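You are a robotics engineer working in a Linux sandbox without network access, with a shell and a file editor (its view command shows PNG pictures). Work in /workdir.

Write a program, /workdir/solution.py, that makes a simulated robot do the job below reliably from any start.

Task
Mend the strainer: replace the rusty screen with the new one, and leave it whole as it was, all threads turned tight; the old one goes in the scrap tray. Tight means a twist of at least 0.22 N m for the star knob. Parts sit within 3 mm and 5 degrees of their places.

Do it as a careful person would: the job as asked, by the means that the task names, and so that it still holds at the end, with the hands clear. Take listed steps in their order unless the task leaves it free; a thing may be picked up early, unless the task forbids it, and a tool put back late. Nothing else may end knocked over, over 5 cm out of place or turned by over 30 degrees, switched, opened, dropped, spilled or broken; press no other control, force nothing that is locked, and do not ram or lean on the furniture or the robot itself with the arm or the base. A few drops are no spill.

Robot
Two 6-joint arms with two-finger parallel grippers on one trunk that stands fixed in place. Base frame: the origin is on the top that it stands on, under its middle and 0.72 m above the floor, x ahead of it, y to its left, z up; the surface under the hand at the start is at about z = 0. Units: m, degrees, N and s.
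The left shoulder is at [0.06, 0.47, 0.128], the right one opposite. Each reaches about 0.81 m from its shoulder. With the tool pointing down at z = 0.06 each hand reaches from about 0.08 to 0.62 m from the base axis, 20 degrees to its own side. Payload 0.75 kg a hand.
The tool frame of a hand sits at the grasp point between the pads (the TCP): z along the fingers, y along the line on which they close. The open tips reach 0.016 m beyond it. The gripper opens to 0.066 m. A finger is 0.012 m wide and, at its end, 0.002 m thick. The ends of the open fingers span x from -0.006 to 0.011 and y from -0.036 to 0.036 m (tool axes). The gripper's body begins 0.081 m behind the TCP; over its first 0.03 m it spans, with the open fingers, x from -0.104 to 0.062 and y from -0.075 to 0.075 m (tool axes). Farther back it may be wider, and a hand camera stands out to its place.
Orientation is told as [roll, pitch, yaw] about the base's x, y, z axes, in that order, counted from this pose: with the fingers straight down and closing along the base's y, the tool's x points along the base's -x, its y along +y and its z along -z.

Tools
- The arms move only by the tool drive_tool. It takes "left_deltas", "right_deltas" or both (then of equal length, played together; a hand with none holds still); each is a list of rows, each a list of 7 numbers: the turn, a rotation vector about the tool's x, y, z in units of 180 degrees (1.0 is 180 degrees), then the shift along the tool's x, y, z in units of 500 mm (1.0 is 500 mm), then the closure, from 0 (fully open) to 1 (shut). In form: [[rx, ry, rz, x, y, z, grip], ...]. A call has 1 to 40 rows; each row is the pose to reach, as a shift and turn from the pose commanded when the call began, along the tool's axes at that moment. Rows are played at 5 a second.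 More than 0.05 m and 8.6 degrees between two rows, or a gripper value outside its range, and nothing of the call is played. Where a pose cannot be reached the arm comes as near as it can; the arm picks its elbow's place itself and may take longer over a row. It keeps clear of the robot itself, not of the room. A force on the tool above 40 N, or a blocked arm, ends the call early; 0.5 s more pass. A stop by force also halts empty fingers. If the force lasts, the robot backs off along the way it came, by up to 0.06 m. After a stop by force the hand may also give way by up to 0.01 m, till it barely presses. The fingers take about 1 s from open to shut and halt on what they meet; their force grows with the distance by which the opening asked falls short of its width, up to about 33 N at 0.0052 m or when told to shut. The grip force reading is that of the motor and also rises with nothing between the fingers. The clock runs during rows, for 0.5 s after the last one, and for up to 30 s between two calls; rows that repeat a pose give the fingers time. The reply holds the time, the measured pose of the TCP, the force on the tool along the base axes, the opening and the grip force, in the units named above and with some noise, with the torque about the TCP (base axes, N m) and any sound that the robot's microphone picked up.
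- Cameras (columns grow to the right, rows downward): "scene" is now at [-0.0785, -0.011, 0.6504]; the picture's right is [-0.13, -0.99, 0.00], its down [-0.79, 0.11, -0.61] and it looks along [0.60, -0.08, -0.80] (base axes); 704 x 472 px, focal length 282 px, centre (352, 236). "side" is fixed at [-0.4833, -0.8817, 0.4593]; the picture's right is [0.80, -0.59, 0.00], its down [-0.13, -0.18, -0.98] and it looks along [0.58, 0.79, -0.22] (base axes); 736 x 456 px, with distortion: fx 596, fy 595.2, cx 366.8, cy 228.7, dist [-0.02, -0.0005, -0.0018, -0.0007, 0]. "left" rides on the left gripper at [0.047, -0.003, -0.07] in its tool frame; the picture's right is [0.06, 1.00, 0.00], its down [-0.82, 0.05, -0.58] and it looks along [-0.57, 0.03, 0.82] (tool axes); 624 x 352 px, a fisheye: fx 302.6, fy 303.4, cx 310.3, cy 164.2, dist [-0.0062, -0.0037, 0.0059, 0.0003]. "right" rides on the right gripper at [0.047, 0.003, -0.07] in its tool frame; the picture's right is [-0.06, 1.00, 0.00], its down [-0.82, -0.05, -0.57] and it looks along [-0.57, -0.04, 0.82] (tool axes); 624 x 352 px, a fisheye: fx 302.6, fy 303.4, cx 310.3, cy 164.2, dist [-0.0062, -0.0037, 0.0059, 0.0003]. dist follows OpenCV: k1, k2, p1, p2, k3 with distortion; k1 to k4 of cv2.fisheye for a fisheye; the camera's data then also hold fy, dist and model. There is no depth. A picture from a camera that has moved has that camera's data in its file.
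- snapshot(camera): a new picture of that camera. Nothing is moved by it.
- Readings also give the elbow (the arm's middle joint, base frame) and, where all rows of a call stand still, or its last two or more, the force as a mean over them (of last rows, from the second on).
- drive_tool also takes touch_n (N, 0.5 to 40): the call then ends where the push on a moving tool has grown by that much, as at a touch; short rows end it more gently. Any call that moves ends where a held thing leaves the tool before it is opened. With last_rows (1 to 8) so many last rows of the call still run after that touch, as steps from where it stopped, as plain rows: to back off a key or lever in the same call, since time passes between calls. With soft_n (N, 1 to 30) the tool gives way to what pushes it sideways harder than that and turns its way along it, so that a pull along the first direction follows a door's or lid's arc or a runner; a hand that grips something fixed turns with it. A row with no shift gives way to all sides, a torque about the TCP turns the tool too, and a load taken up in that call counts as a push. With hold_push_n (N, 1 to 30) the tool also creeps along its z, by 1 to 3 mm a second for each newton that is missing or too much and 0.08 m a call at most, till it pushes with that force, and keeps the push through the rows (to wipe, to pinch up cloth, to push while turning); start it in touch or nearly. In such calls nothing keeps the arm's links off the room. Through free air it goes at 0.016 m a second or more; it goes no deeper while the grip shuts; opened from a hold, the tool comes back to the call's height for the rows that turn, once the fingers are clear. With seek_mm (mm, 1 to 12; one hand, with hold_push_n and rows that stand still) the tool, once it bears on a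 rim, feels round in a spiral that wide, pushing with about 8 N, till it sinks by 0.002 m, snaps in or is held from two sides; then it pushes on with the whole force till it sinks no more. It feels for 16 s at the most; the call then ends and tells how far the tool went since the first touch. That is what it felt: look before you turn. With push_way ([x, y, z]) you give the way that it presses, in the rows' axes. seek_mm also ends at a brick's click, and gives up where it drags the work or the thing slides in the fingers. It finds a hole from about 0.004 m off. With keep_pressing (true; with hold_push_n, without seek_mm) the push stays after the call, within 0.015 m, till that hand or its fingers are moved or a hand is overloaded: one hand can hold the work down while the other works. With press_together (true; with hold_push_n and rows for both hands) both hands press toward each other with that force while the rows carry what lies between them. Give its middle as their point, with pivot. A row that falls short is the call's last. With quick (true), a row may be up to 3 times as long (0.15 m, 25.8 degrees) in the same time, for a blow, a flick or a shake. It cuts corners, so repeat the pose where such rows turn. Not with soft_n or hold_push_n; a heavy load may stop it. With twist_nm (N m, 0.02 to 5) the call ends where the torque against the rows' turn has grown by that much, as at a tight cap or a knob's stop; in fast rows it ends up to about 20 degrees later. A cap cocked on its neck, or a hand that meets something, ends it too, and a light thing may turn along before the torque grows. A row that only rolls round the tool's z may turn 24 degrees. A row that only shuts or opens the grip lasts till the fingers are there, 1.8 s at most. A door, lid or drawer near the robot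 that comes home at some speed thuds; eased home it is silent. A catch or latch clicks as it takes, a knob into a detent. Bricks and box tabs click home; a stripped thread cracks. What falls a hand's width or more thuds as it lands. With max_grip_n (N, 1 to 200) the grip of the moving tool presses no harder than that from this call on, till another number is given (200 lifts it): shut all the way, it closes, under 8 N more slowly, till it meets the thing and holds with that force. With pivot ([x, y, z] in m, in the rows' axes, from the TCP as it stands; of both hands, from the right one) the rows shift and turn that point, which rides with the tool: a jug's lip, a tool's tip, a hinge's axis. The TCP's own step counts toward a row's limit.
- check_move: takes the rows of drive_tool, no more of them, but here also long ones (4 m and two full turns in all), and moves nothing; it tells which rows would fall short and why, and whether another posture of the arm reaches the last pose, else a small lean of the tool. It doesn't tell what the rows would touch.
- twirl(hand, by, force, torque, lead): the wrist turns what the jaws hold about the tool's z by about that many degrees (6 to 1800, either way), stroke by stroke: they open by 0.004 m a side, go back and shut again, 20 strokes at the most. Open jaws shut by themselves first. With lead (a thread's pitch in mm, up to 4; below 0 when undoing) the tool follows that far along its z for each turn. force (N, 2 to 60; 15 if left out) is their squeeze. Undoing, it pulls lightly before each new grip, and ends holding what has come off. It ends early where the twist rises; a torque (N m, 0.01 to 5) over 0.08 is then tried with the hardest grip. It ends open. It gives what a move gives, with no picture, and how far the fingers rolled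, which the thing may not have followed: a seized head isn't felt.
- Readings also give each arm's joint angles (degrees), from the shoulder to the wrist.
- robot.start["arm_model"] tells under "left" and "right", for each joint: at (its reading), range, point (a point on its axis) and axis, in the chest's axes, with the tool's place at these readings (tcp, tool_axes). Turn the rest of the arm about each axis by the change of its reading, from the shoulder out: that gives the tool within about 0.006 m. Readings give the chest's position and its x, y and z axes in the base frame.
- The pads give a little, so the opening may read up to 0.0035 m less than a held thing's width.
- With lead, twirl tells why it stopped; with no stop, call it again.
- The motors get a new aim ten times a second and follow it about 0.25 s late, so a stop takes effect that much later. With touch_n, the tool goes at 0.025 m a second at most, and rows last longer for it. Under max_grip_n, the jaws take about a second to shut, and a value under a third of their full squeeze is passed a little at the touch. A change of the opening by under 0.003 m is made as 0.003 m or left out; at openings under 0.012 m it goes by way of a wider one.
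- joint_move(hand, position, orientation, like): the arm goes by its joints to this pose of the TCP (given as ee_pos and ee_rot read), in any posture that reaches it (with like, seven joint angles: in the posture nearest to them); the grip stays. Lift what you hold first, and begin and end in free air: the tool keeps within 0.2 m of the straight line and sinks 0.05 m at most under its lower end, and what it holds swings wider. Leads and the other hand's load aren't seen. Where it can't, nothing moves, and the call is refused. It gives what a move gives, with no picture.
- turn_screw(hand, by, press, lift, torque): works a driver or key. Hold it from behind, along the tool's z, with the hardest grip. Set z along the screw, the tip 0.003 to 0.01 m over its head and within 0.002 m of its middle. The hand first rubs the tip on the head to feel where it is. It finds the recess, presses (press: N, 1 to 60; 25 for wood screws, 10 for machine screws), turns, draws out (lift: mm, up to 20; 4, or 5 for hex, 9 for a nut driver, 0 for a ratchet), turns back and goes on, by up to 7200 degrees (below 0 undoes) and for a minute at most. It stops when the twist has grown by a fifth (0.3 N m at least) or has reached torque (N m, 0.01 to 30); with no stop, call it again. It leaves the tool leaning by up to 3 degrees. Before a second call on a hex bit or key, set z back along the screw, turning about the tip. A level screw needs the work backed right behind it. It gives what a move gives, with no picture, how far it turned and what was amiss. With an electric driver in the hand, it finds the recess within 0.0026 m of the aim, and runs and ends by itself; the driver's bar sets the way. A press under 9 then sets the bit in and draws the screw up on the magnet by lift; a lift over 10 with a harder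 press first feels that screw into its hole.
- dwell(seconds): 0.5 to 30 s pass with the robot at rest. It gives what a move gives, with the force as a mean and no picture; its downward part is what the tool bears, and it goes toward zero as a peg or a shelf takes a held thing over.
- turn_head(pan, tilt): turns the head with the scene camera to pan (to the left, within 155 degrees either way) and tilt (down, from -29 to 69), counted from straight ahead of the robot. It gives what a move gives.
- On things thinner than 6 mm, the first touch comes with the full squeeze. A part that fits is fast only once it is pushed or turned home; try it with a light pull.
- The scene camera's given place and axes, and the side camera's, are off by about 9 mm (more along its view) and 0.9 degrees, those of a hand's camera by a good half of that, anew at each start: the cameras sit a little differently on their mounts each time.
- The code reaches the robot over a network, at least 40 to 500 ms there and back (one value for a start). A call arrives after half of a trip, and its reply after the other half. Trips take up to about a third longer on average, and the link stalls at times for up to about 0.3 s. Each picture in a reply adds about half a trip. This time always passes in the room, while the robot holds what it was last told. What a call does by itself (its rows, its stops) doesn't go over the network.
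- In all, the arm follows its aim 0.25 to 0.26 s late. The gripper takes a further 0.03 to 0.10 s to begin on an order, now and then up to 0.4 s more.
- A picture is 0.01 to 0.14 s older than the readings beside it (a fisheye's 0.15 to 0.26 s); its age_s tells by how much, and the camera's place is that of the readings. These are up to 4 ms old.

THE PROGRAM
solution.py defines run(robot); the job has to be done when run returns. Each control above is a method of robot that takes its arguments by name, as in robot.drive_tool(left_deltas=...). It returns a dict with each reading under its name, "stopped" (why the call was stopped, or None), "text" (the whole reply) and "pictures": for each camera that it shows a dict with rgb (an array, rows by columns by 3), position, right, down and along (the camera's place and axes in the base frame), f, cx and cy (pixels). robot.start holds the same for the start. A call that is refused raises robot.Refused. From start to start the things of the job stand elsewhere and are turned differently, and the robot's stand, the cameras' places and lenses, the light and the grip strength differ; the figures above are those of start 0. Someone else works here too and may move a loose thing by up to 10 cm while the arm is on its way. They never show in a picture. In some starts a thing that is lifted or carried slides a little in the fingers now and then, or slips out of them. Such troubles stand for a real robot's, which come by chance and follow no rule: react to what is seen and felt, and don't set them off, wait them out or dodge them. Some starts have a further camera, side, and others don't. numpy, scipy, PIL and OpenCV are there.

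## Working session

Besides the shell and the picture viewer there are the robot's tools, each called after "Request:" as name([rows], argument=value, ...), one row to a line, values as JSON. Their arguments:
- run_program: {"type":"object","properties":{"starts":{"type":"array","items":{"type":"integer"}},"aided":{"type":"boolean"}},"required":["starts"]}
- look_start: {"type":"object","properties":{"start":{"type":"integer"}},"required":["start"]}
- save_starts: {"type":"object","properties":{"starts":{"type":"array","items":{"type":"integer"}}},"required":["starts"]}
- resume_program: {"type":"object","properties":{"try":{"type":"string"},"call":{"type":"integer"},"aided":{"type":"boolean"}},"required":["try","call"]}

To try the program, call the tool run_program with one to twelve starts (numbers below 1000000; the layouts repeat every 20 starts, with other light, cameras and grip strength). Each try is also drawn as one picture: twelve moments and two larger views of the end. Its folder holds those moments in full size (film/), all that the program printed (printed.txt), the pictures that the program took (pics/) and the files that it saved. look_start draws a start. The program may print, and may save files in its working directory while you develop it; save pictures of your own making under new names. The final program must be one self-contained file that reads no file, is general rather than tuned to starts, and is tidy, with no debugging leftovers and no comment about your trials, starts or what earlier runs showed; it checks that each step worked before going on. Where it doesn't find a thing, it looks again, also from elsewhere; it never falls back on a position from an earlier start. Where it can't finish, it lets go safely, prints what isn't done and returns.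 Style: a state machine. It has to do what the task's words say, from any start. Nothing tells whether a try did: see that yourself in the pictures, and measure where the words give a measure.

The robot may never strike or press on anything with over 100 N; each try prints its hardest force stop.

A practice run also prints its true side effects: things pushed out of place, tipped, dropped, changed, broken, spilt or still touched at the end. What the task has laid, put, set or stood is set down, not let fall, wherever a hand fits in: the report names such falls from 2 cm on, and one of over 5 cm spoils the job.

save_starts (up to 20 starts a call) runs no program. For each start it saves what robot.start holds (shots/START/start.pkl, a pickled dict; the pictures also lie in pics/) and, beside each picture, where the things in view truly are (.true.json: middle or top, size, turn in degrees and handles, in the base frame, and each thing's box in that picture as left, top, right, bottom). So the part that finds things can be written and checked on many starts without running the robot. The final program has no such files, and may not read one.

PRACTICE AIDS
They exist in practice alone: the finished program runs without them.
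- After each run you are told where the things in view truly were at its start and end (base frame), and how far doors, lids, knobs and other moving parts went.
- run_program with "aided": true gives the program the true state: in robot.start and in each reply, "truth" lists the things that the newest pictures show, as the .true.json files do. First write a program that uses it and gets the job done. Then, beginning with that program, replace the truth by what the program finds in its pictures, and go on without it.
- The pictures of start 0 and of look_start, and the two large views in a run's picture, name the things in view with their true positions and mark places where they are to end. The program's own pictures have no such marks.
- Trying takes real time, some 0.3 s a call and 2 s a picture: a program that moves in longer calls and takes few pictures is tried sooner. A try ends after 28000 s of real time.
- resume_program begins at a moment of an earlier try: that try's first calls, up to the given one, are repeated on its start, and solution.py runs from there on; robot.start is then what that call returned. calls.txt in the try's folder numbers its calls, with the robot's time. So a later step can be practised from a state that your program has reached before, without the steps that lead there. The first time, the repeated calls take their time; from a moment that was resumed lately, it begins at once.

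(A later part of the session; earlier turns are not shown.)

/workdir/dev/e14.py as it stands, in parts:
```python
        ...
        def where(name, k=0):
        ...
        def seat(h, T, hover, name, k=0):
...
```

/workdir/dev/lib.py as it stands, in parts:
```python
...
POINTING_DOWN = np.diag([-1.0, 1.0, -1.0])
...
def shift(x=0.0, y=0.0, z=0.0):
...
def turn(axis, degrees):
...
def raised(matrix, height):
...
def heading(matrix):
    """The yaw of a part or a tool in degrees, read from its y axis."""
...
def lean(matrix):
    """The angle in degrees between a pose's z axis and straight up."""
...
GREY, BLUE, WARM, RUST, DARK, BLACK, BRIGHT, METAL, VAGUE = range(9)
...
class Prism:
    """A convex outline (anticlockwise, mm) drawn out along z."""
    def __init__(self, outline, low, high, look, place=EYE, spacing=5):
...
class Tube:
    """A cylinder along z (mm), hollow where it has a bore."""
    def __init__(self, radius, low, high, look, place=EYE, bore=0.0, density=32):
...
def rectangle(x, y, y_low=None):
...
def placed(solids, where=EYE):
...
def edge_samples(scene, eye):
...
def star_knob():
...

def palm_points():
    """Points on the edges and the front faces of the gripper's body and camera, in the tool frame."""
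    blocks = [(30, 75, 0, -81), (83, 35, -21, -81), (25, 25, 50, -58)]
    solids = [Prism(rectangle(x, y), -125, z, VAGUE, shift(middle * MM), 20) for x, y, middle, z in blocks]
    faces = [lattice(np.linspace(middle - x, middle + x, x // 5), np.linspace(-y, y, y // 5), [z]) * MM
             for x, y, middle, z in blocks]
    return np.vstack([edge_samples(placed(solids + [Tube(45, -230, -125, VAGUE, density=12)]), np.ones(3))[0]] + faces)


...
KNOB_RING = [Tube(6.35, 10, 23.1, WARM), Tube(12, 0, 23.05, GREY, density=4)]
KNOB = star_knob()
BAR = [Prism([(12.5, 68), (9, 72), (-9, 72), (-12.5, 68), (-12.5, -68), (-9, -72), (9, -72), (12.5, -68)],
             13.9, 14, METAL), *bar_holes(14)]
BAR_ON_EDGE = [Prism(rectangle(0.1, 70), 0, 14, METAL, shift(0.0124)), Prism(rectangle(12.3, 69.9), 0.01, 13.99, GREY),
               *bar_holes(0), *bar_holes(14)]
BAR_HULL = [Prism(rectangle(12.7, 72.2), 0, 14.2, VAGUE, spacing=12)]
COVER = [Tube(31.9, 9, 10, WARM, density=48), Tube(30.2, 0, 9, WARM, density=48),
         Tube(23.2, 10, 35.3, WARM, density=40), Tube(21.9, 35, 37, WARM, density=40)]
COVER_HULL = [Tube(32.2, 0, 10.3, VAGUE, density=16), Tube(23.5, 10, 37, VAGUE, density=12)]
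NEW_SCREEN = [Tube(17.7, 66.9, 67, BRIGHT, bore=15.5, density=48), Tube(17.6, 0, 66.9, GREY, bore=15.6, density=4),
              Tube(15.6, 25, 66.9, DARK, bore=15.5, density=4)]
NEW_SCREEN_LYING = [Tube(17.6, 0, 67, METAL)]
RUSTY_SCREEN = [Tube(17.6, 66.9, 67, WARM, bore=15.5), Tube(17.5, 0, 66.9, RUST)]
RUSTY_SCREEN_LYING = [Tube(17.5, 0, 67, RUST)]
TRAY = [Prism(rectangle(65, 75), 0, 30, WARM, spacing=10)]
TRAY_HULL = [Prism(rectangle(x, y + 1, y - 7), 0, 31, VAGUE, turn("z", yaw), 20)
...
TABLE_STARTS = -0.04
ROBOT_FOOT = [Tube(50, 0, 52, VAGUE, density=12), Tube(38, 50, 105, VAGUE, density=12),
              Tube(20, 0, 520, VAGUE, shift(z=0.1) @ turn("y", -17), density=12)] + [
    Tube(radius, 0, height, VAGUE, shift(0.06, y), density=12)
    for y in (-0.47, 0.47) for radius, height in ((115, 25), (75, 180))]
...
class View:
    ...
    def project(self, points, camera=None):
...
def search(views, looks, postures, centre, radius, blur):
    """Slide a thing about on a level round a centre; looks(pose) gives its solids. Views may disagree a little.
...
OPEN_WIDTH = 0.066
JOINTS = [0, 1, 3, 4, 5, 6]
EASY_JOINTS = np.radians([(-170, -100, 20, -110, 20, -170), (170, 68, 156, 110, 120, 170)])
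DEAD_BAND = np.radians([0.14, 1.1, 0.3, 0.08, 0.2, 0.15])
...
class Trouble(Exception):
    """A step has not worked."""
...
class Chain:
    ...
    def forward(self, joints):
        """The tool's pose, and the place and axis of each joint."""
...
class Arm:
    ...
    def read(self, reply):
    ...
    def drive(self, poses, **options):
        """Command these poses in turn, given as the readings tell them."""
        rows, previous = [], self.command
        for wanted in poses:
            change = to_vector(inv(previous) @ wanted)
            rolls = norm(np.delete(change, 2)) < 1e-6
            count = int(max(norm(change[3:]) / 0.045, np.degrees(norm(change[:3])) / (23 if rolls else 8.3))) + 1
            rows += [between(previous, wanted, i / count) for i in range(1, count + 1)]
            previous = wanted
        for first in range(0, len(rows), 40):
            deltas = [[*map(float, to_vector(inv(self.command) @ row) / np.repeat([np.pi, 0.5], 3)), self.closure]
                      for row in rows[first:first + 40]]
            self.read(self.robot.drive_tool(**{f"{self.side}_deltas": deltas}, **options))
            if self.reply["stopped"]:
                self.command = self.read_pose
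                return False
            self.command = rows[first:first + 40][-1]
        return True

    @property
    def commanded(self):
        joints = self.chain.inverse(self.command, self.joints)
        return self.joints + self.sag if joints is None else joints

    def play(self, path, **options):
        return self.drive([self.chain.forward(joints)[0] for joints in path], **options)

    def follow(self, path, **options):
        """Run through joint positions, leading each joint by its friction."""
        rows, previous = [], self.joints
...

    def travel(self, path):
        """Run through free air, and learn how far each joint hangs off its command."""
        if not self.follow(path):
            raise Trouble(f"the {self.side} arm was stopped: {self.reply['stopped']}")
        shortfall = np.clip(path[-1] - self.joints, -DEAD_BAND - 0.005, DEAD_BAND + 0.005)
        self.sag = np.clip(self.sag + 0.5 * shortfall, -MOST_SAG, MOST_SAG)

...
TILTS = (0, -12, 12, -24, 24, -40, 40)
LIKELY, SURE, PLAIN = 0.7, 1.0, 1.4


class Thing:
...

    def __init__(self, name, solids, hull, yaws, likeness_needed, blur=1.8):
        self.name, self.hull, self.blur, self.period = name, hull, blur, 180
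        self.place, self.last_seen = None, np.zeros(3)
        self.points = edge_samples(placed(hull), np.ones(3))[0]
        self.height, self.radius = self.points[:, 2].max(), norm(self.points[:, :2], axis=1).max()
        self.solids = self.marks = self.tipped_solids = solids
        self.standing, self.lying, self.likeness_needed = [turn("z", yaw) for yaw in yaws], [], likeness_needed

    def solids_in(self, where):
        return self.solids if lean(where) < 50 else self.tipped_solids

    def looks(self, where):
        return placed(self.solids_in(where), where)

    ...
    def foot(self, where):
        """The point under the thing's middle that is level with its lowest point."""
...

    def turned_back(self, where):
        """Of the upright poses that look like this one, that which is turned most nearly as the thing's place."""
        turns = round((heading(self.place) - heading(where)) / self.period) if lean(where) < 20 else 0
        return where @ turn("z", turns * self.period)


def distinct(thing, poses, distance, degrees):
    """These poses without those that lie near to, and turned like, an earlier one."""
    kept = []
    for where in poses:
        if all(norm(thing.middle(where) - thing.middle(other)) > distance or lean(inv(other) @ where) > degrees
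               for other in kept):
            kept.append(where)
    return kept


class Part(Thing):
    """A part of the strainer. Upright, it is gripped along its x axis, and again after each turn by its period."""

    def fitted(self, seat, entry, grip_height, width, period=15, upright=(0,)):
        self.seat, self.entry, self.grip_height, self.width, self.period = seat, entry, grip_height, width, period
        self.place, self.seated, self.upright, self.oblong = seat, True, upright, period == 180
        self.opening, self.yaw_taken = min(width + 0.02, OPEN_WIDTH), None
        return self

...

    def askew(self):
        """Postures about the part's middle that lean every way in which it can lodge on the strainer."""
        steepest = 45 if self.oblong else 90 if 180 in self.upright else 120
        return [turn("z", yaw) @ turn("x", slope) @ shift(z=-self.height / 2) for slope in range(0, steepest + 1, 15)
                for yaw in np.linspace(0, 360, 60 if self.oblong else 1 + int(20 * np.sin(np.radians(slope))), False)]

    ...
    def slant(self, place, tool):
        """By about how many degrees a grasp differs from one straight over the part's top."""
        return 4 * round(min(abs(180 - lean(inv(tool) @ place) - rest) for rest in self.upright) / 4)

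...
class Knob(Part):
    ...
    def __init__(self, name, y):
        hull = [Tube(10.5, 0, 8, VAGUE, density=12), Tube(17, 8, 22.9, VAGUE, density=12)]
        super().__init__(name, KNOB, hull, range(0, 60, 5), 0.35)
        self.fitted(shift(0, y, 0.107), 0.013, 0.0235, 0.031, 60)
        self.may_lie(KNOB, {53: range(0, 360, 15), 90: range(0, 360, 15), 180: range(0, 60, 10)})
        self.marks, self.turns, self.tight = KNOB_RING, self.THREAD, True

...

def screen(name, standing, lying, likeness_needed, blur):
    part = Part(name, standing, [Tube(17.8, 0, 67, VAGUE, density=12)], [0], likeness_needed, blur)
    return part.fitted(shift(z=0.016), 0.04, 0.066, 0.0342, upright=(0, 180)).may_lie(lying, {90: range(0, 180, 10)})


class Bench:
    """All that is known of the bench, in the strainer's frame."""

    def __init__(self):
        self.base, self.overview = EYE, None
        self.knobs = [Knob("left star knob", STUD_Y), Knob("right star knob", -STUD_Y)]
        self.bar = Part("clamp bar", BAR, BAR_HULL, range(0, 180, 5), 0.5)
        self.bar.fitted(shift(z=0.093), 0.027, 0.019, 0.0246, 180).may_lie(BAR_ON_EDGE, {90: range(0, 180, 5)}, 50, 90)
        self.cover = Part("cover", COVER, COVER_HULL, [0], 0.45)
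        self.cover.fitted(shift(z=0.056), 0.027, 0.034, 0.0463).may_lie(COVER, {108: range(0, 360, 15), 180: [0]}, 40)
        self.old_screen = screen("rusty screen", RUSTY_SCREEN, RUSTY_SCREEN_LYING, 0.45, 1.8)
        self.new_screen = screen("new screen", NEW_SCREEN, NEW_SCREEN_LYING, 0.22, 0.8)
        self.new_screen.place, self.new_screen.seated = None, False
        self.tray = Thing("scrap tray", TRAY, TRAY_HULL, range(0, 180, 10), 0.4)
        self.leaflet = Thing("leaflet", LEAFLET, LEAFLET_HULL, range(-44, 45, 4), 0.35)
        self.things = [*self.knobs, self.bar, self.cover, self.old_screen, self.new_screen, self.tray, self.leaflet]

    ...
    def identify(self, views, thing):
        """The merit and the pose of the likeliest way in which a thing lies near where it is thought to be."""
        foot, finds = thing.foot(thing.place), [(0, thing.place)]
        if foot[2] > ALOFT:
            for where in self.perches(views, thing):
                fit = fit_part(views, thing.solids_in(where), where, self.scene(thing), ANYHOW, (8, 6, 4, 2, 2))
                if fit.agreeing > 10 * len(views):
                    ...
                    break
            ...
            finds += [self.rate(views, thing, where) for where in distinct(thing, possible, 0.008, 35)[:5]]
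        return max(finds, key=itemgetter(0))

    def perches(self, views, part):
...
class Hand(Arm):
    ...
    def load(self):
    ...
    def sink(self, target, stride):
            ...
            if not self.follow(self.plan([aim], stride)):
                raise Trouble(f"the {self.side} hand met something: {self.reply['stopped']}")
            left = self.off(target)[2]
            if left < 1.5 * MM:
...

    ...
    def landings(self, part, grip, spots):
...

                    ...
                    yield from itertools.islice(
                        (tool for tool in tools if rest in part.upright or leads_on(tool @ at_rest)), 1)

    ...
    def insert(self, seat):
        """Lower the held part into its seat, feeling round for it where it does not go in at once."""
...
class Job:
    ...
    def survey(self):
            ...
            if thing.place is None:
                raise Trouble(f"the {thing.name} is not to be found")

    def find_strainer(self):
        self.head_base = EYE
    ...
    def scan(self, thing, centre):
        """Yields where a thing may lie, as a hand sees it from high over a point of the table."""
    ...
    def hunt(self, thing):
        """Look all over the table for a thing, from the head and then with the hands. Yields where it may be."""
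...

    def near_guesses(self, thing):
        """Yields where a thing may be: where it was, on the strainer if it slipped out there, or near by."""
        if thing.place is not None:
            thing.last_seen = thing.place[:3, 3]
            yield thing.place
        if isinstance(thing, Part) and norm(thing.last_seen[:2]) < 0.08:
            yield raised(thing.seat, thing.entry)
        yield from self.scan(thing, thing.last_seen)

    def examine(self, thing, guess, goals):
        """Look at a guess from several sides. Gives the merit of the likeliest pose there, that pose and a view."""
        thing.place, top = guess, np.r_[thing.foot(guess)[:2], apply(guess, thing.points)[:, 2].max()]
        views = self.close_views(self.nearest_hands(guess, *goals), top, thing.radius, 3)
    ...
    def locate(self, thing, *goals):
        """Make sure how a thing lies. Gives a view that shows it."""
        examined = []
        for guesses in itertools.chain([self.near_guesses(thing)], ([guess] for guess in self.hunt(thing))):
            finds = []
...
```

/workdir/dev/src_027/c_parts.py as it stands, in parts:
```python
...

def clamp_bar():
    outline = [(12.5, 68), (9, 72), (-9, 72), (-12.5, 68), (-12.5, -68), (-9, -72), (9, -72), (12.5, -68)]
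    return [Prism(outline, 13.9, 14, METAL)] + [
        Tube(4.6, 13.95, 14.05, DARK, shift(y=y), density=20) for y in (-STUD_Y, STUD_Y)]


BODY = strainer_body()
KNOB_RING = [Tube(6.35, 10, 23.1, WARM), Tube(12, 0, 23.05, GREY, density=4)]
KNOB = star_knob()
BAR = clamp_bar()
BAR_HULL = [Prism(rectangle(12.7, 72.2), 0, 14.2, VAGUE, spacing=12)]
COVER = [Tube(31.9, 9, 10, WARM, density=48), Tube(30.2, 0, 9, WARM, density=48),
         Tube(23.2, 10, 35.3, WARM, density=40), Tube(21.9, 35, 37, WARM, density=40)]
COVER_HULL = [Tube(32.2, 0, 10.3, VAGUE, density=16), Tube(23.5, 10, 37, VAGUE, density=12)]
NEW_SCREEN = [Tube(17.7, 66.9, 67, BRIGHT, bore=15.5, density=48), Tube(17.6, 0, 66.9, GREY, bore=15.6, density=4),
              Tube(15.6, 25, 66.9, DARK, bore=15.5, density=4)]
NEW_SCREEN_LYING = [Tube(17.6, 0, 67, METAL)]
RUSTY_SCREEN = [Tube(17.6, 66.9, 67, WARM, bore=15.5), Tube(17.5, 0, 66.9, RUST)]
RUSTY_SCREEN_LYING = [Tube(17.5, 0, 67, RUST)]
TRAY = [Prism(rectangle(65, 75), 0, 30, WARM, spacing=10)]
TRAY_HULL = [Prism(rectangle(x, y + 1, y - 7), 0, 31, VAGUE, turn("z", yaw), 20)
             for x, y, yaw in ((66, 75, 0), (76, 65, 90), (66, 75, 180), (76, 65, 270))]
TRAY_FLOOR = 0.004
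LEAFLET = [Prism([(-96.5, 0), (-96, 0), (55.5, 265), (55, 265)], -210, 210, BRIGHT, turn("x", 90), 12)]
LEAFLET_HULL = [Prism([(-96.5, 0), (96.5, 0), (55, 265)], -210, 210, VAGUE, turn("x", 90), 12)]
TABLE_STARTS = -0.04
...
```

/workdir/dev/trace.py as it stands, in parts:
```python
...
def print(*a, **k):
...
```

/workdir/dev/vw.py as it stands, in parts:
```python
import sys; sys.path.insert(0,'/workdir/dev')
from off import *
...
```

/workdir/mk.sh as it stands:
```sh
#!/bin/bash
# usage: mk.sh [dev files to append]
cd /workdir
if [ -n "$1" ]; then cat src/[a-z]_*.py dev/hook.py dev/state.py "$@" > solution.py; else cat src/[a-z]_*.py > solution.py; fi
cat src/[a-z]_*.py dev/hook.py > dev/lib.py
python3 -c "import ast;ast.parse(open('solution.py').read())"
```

View /workdir/view/a.png

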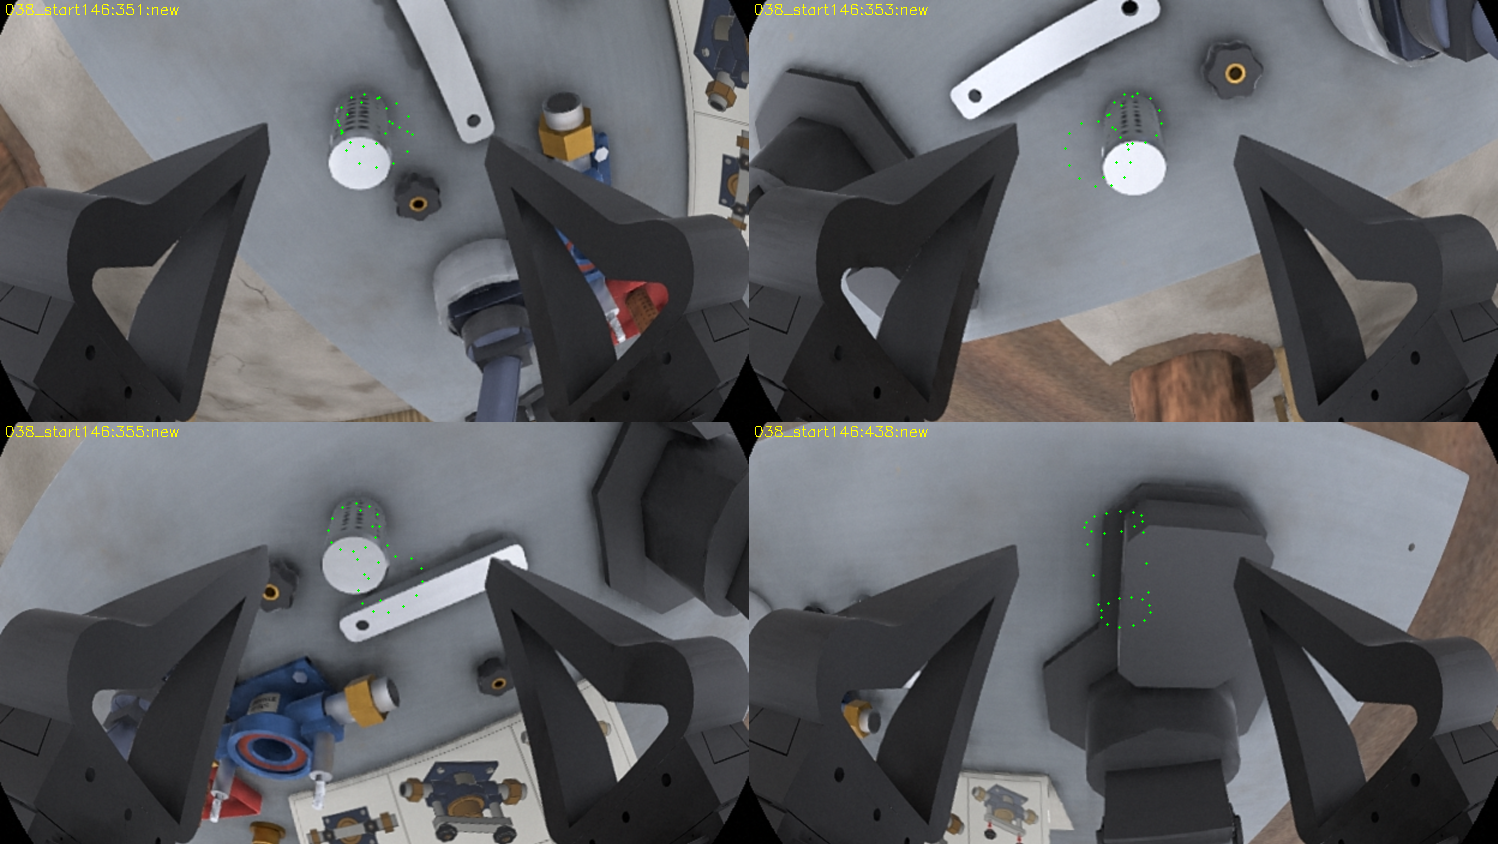

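```bash
cd /workdir; python3 - <<'E'
import pickle, glob, re, collections
for f in sorted(glob.glob('runs/02[5-8]*/log.pkl'))+sorted(glob.glob('runs/03*/log.pkl')):
    log=pickle.load(open(f,'rb'))
    o=[(i,len(list(k.values())[0]),re.search(r'\((row.*?degrees)\)',r['text']).group(1)[:110]) for i,(n,k,r) in enumerate(log) if n=='drive_tool' and 'out of reach' in r['text']]
    if o: print(f,len(o),o[:2])
odd=pickle.load(open('dev/odd.pkl','rb'))
for g in odd:
    if 'screen' in g['name']: print(g['run'],g['name'],(g['p']*1e3).round(),g['yaw'],g['tilt'],[v[0] for v in g['views']][:12])
E
python3 dev/show.py view/a.png 2 1.3 038_start146:329 038_start146:331 038_start146:333 038_start146:336
```

```text
runs/038_start146/log.pkl 90 [(416, 14, "row 12: the arm would meet the robot's body; short by 0.004 m and 0.0 degrees"), (440, 34, "row 30: the arm would meet the robot's body; short by 0.008 m and 0.0 degrees")]
023_start0 rusty screen [ 80. -79.  18.] 66.0 90 [206, 211, 221, 226, 241, 246, 255, 260, 273, 278, 288, 293]
023_start2 rusty screen [ 66. -12.  22.] -66.0 81 [342, 350, 355]
023_start2 rusty screen [118.   1.  18.] -63.0 90 [375, 379]
```

View /workdir/view/a.png

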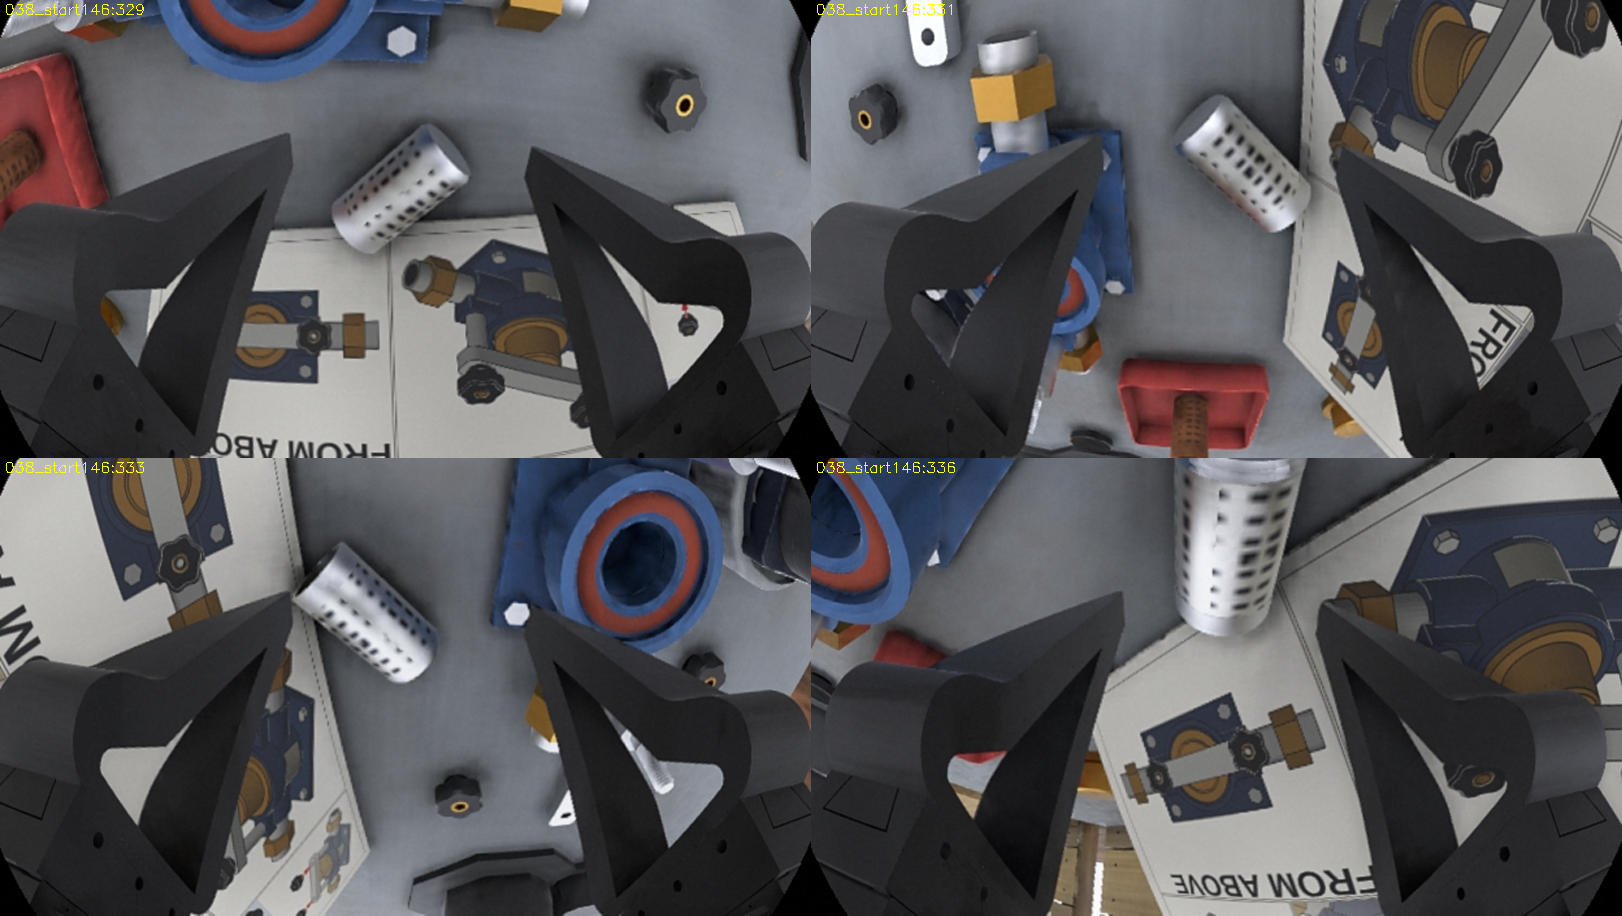

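```bash
cd /workdir; cat > /tmp/e4.py <<'E'
import sys; sys.path.insert(0,'/workdir/dev'); from ed import *
A,B,C,D,E_,F,G,H=[f'src/{n}.py' for n in 'a_geometry b_solids c_parts d_vision e_arm f_bench g_hand h_job'.split()]
sub(C,"NEW_SCREEN_LYING = [Tube(17.6, 0, 67, METAL)]\n","""NEW_SCREEN_LYING = [Tube(17.6, 0, 67, METAL)]
NEW_SCREEN_UPSIDE_DOWN = [Tube(17.6, 0, 0.1, BRIGHT, density=48), Tube(17.5, 0.1, 67, GREY, density=4)]
""")
sub(C,"RUSTY_SCREEN_LYING = [Tube(17.5, 0, 67, RUST)]\n","RUSTY_SCREEN_FALLEN = [Tube(17.5, 0, 67, RUST)]\nSCREEN_HULL = [Tube(17.8, 0, 67, VAGUE, density=12)]\n")
sub(C,"KNOB = star_knob()\n","KNOB = star_knob()\nKNOB_HULL = [Tube(10.5, 0, 8, VAGUE, density=12), Tube(17, 8, 22.9, VAGUE, density=12)]\n")
cut(C,"ROBOT_FOOT = [","PALM = ","ROBOT_FOOT = robot_foot()\n")
sub(C,"def palm_points():",'''def robot_foot():
    """The head's pole and the bases of the arms, in the base frame."""
    solids = [Tube(50, 0, 52, VAGUE, density=12), Tube(38, 50, 105, VAGUE, density=12),
              Tube(20, 0, 520, VAGUE, shift(z=0.1) @ turn("y", -17), density=12)]
    for shoulder in (shift(0.06, -0.47), shift(0.06, 0.47)):
        solids += [Tube(115, 0, 25, VAGUE, shoulder, density=12), Tube(75, 0, 180, VAGUE, shoulder, density=12),
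                   Prism(rectangle(100, 55), 0, 85, VAGUE, shoulder @ shift(-0.1), 20)]
    return solids


def palm_points():''')
# arm
sub(E_,"[(-170, -100, 20, -110, 20, -170), (170, 68, 156, 110, 120, 170)]","[(-75, -100, 20, -110, 20, -170), (150, 68, 156, 110, 120, 170)]")
sub(E_,"""                self.command = self.read_pose
                return False
            self.command = rows[first:first + 40][-1]
        return True
""","""                self.command = self.read_pose
                return False
            if "out of reach" in self.reply["text"]:
                self.command_anew()
                return False
            self.command = rows[first:first + 40][-1]
        return True

    def command_anew(self):
        \"\"\"Command the pose in which the arm is, since rows count from an unknown one once it has fallen short.\"\"\"
        self.command = self.chain.forward(self.joints + self.sag)[0]
        angles = Rotation.from_matrix(self.command[:3, :3] @ POINTING_DOWN).as_euler("xyz", degrees=True)
        self.read(self.robot.joint_move(hand=self.side, position=self.command[:3, 3].tolist(),
                                        orientation=angles.tolist(), like=self.reply[f"{self.side}_joint angles"]))
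""")
sub(E_,"""        if not self.follow(path):
            raise Trouble(f"the {self.side} arm was stopped: {self.reply['stopped']}")
""","""        if not self.follow(path):
            raise self.halt()
""")
sub(E_,"""                raise Trouble(f"the {self.side} arm was stopped: {self.reply['stopped']}")
""","""                raise self.halt()
""")
sub(E_,"""    def travel(self, path):""","""    def halt(self):
        return Trouble(f"the {self.side} arm was halted: {self.reply['stopped'] or 'it can go no farther'}")

    def travel(self, path):""")
sub(G,"""                raise Trouble(f"the {self.side} hand met something: {self.reply['stopped']}")
""","""                raise self.halt()
""")
# bench
cut(F,'    def __init__(self, name, solids, hull, yaws','    def looks(','''    def __init__(self, name, solids, hull, yaws, likeness_needed, blur=1.8):
        self.name, self.hull, self.blur, self.period = name, hull, blur, 180
        self.place, self.last_seen = None, np.zeros(3)
        self.points = edge_samples(placed(hull), np.ones(3))[0]
        self.height, self.radius = self.points[:, 2].max(), norm(self.points[:, :2], axis=1).max()
        self.rests, self.marks, self.tall = {0: solids}, solids, self.height > 3 * self.radius
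        self.standing, self.lying, self.likeness_needed = [turn("z", yaw) for yaw in yaws], [], likeness_needed

    def solids_in(self, where):
        return self.rests[min(self.rests, key=lambda rest: abs(rest - lean(where)))]

''')
cut(F,'    def turned_back(','\n\ndef distinct','''    def turned_back(self, where):
        """Of the poses that look like this one, that which is turned most nearly as the thing's place."""
        if lean(where) < 20:
            return where @ turn("z", round((heading(self.place) - heading(where)) / self.period) * self.period)
        if self.tall and abs(lean(where) - 90) < 20 and where[:3, 2] @ self.place[:3, 2] < 0:
            return where @ shift(z=self.height) @ turn("y", 180)
        return where
''')
cut(F,'    def fitted(self','    def askew','''    def fitted(self, seat, entry, grip_height, width, period=15, rights_itself=20):
        """Tell the part's seat, how far it goes in there, how it is gripped, and from what lean it falls upright."""
        self.seat, self.entry, self.grip_height, self.width, self.period = seat, entry, grip_height, width, period
        self.place, self.seated, self.oblong, self.rights_itself = seat, True, period == 180, rights_itself
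        self.opening, self.yaw_taken, self.good_rests = min(width + 0.02, OPEN_WIDTH), None, (0,)

    def may_lie(self, rest, solids, yaws, roll=30):
        """Tell a further lean at which the part can come to rest, and how it looks then."""
        postures = [turn("z", yaw) @ turn("x", rest) @ turn("z", roll) for yaw in yaws]
        self.rests[rest] = solids
        self.lying += [shift(*-self.foot(posture)) @ posture for posture in postures]

''')
sub(F,"90 if 180 in self.upright else 120","90 if self.tall else 120")
sub(F,'''        """By about how many degrees a grasp differs from one straight over the part's top."""
        return 4 * round(min(abs(180 - lean(inv(tool) @ place) - rest) for rest in self.upright) / 4)''','''        """By about how many degrees a grasp differs from one straight over the part in a good rest."""
        return 4 * round(min(abs(180 - lean(inv(tool) @ place) - rest) for rest in self.good_rests) / 4)''')
cut(F,"        hull = [Tube(10.5","        self.marks, self.turns",'''        super().__init__(name, KNOB, KNOB_HULL, range(0, 60, 5), 0.35)
        self.fitted(shift(0, y, 0.107), 0.013, 0.0235, 0.031, 60)
        for rest, yaws in ((53, range(0, 360, 15)), (90, range(0, 360, 15)), (180, range(0, 60, 10))):
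            self.may_lie(rest, KNOB, yaws)
''')
cut(F,"def screen(name","class Bench",'''def clamp_bar():
    part = Part("clamp bar", BAR, BAR_HULL, range(0, 180, 5), 0.5)
    part.fitted(shift(z=0.093), 0.027, 0.019, 0.0246, 180, rights_itself=50)
    part.may_lie(90, BAR_ON_EDGE, range(0, 180, 5), roll=90)
    return part


def cover():
    part = Part("cover", COVER, COVER_HULL, [0], 0.45)
    part.fitted(shift(z=0.056), 0.027, 0.034, 0.0463, rights_itself=40)
    part.may_lie(108, COVER, range(0, 360, 15))
    part.may_lie(180, COVER, [0])
    return part


def screen(name, standing, lying, upside_down, likeness_needed, blur):
    """A screen is a cup whose open end is up in its seat. Lying, it looks alike from both ends."""
    part = Part(name, standing, SCREEN_HULL, [0], likeness_needed, blur)
    part.fitted(shift(z=0.016), 0.04, 0.066, 0.0342)
    part.may_lie(90, lying, range(0, 180, 10))
    part.may_lie(180, upside_down, [0])
    return part


''')
cut(F,'        self.bar = Part("clamp bar"','        self.new_screen.place, self','''        self.bar, self.cover = clamp_bar(), cover()
        self.old_screen = screen("rusty screen", RUSTY_SCREEN, RUSTY_SCREEN_FALLEN, RUSTY_SCREEN_FALLEN, 0.45, 1.8)
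        self.old_screen.good_rests = tuple(self.old_screen.rests)
        self.new_screen = screen("new screen", NEW_SCREEN, NEW_SCREEN_LYING, NEW_SCREEN_UPSIDE_DOWN, 0.22, 0.8)
''')
sub(F,"        return max(finds, key=itemgetter(0))\n","        return max(finds, key=lambda find: find[0] + UPRIGHT_BONUS * (lean(find[1]) < 20))\n")
sub(F,"LIKELY, SURE, PLAIN = 0.7, 1.0, 1.4\n","LIKELY, SURE, PLAIN = 0.7, 1.0, 1.4\nUPRIGHT_BONUS = 0.2\n")
sub(G,"if rest in part.upright or","if rest in part.good_rests or")
# job
cut(H,'    def near_guesses(','    def examine','''    def near_guesses(self, thing):
        """Yields where a thing may be: where it was, near by, or lodged on the strainer."""
        lodged = [raised(thing.seat, thing.entry)] if isinstance(thing, Part) else []
        if thing.place is not None:
            thing.last_seen = thing.place[:3, 3]
            yield thing.place
        if norm(thing.last_seen[:2]) < 0.08:
            yield from lodged
        yield from self.scan(thing, thing.last_seen)
        yield from lodged

''')
cut(H,'        examined = []\n','        raise Trouble(f"the {thing.name} is not to be found")\n\n    # -- moving','''        examined, best = [], (0, None, None)
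        for guesses, needed in ((self.near_guesses(thing), SURE if self.failures > 2 else LIKELY),
                                (self.hunt(thing), LIKELY)):
            for guess in guesses:
                if all(norm(thing.foot(guess) - foot) > 0.012 for foot in examined):
                    examined.append(thing.foot(guess))
                    best = max(best, self.examine(thing, guess, goals), key=itemgetter(0))
                    if best[0] > SURE:
                        break
            if best[0] > needed:
                _, thing.place, view = best
                return view
''')
E
python3 /tmp/e4.py; ./mk.sh dev/trace.py; awk 'length>120{print FILENAME": "FNR}' src/*; cat > dev/t53.py <<'E'
from vw import *
cache={e['call']:(e,v,b) for e,v,b in load('038_start146') if e['call'] in (412,417,421,424,435,438)}
ims=[]
for c,(e,v,b) in cache.items():
    im=cv2.resize(v.rgb,None,fx=1.2,fy=1.2)
    for p in v.project(edge_samples(placed([ROBOT_FOOT[-1]],b.base),np.ones(3))[0]): cv2.circle(im,tuple((p*1.2).round().astype(int)),1,(0,255,0),-1)
    ims.append(im)
cv2.imwrite('view/a.png',np.vstack([np.hstack(ims[i:i+2]) for i in (0,2,4)])[...,::-1])
E
python3 dev/t53.py
```

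```text
(no output)
```

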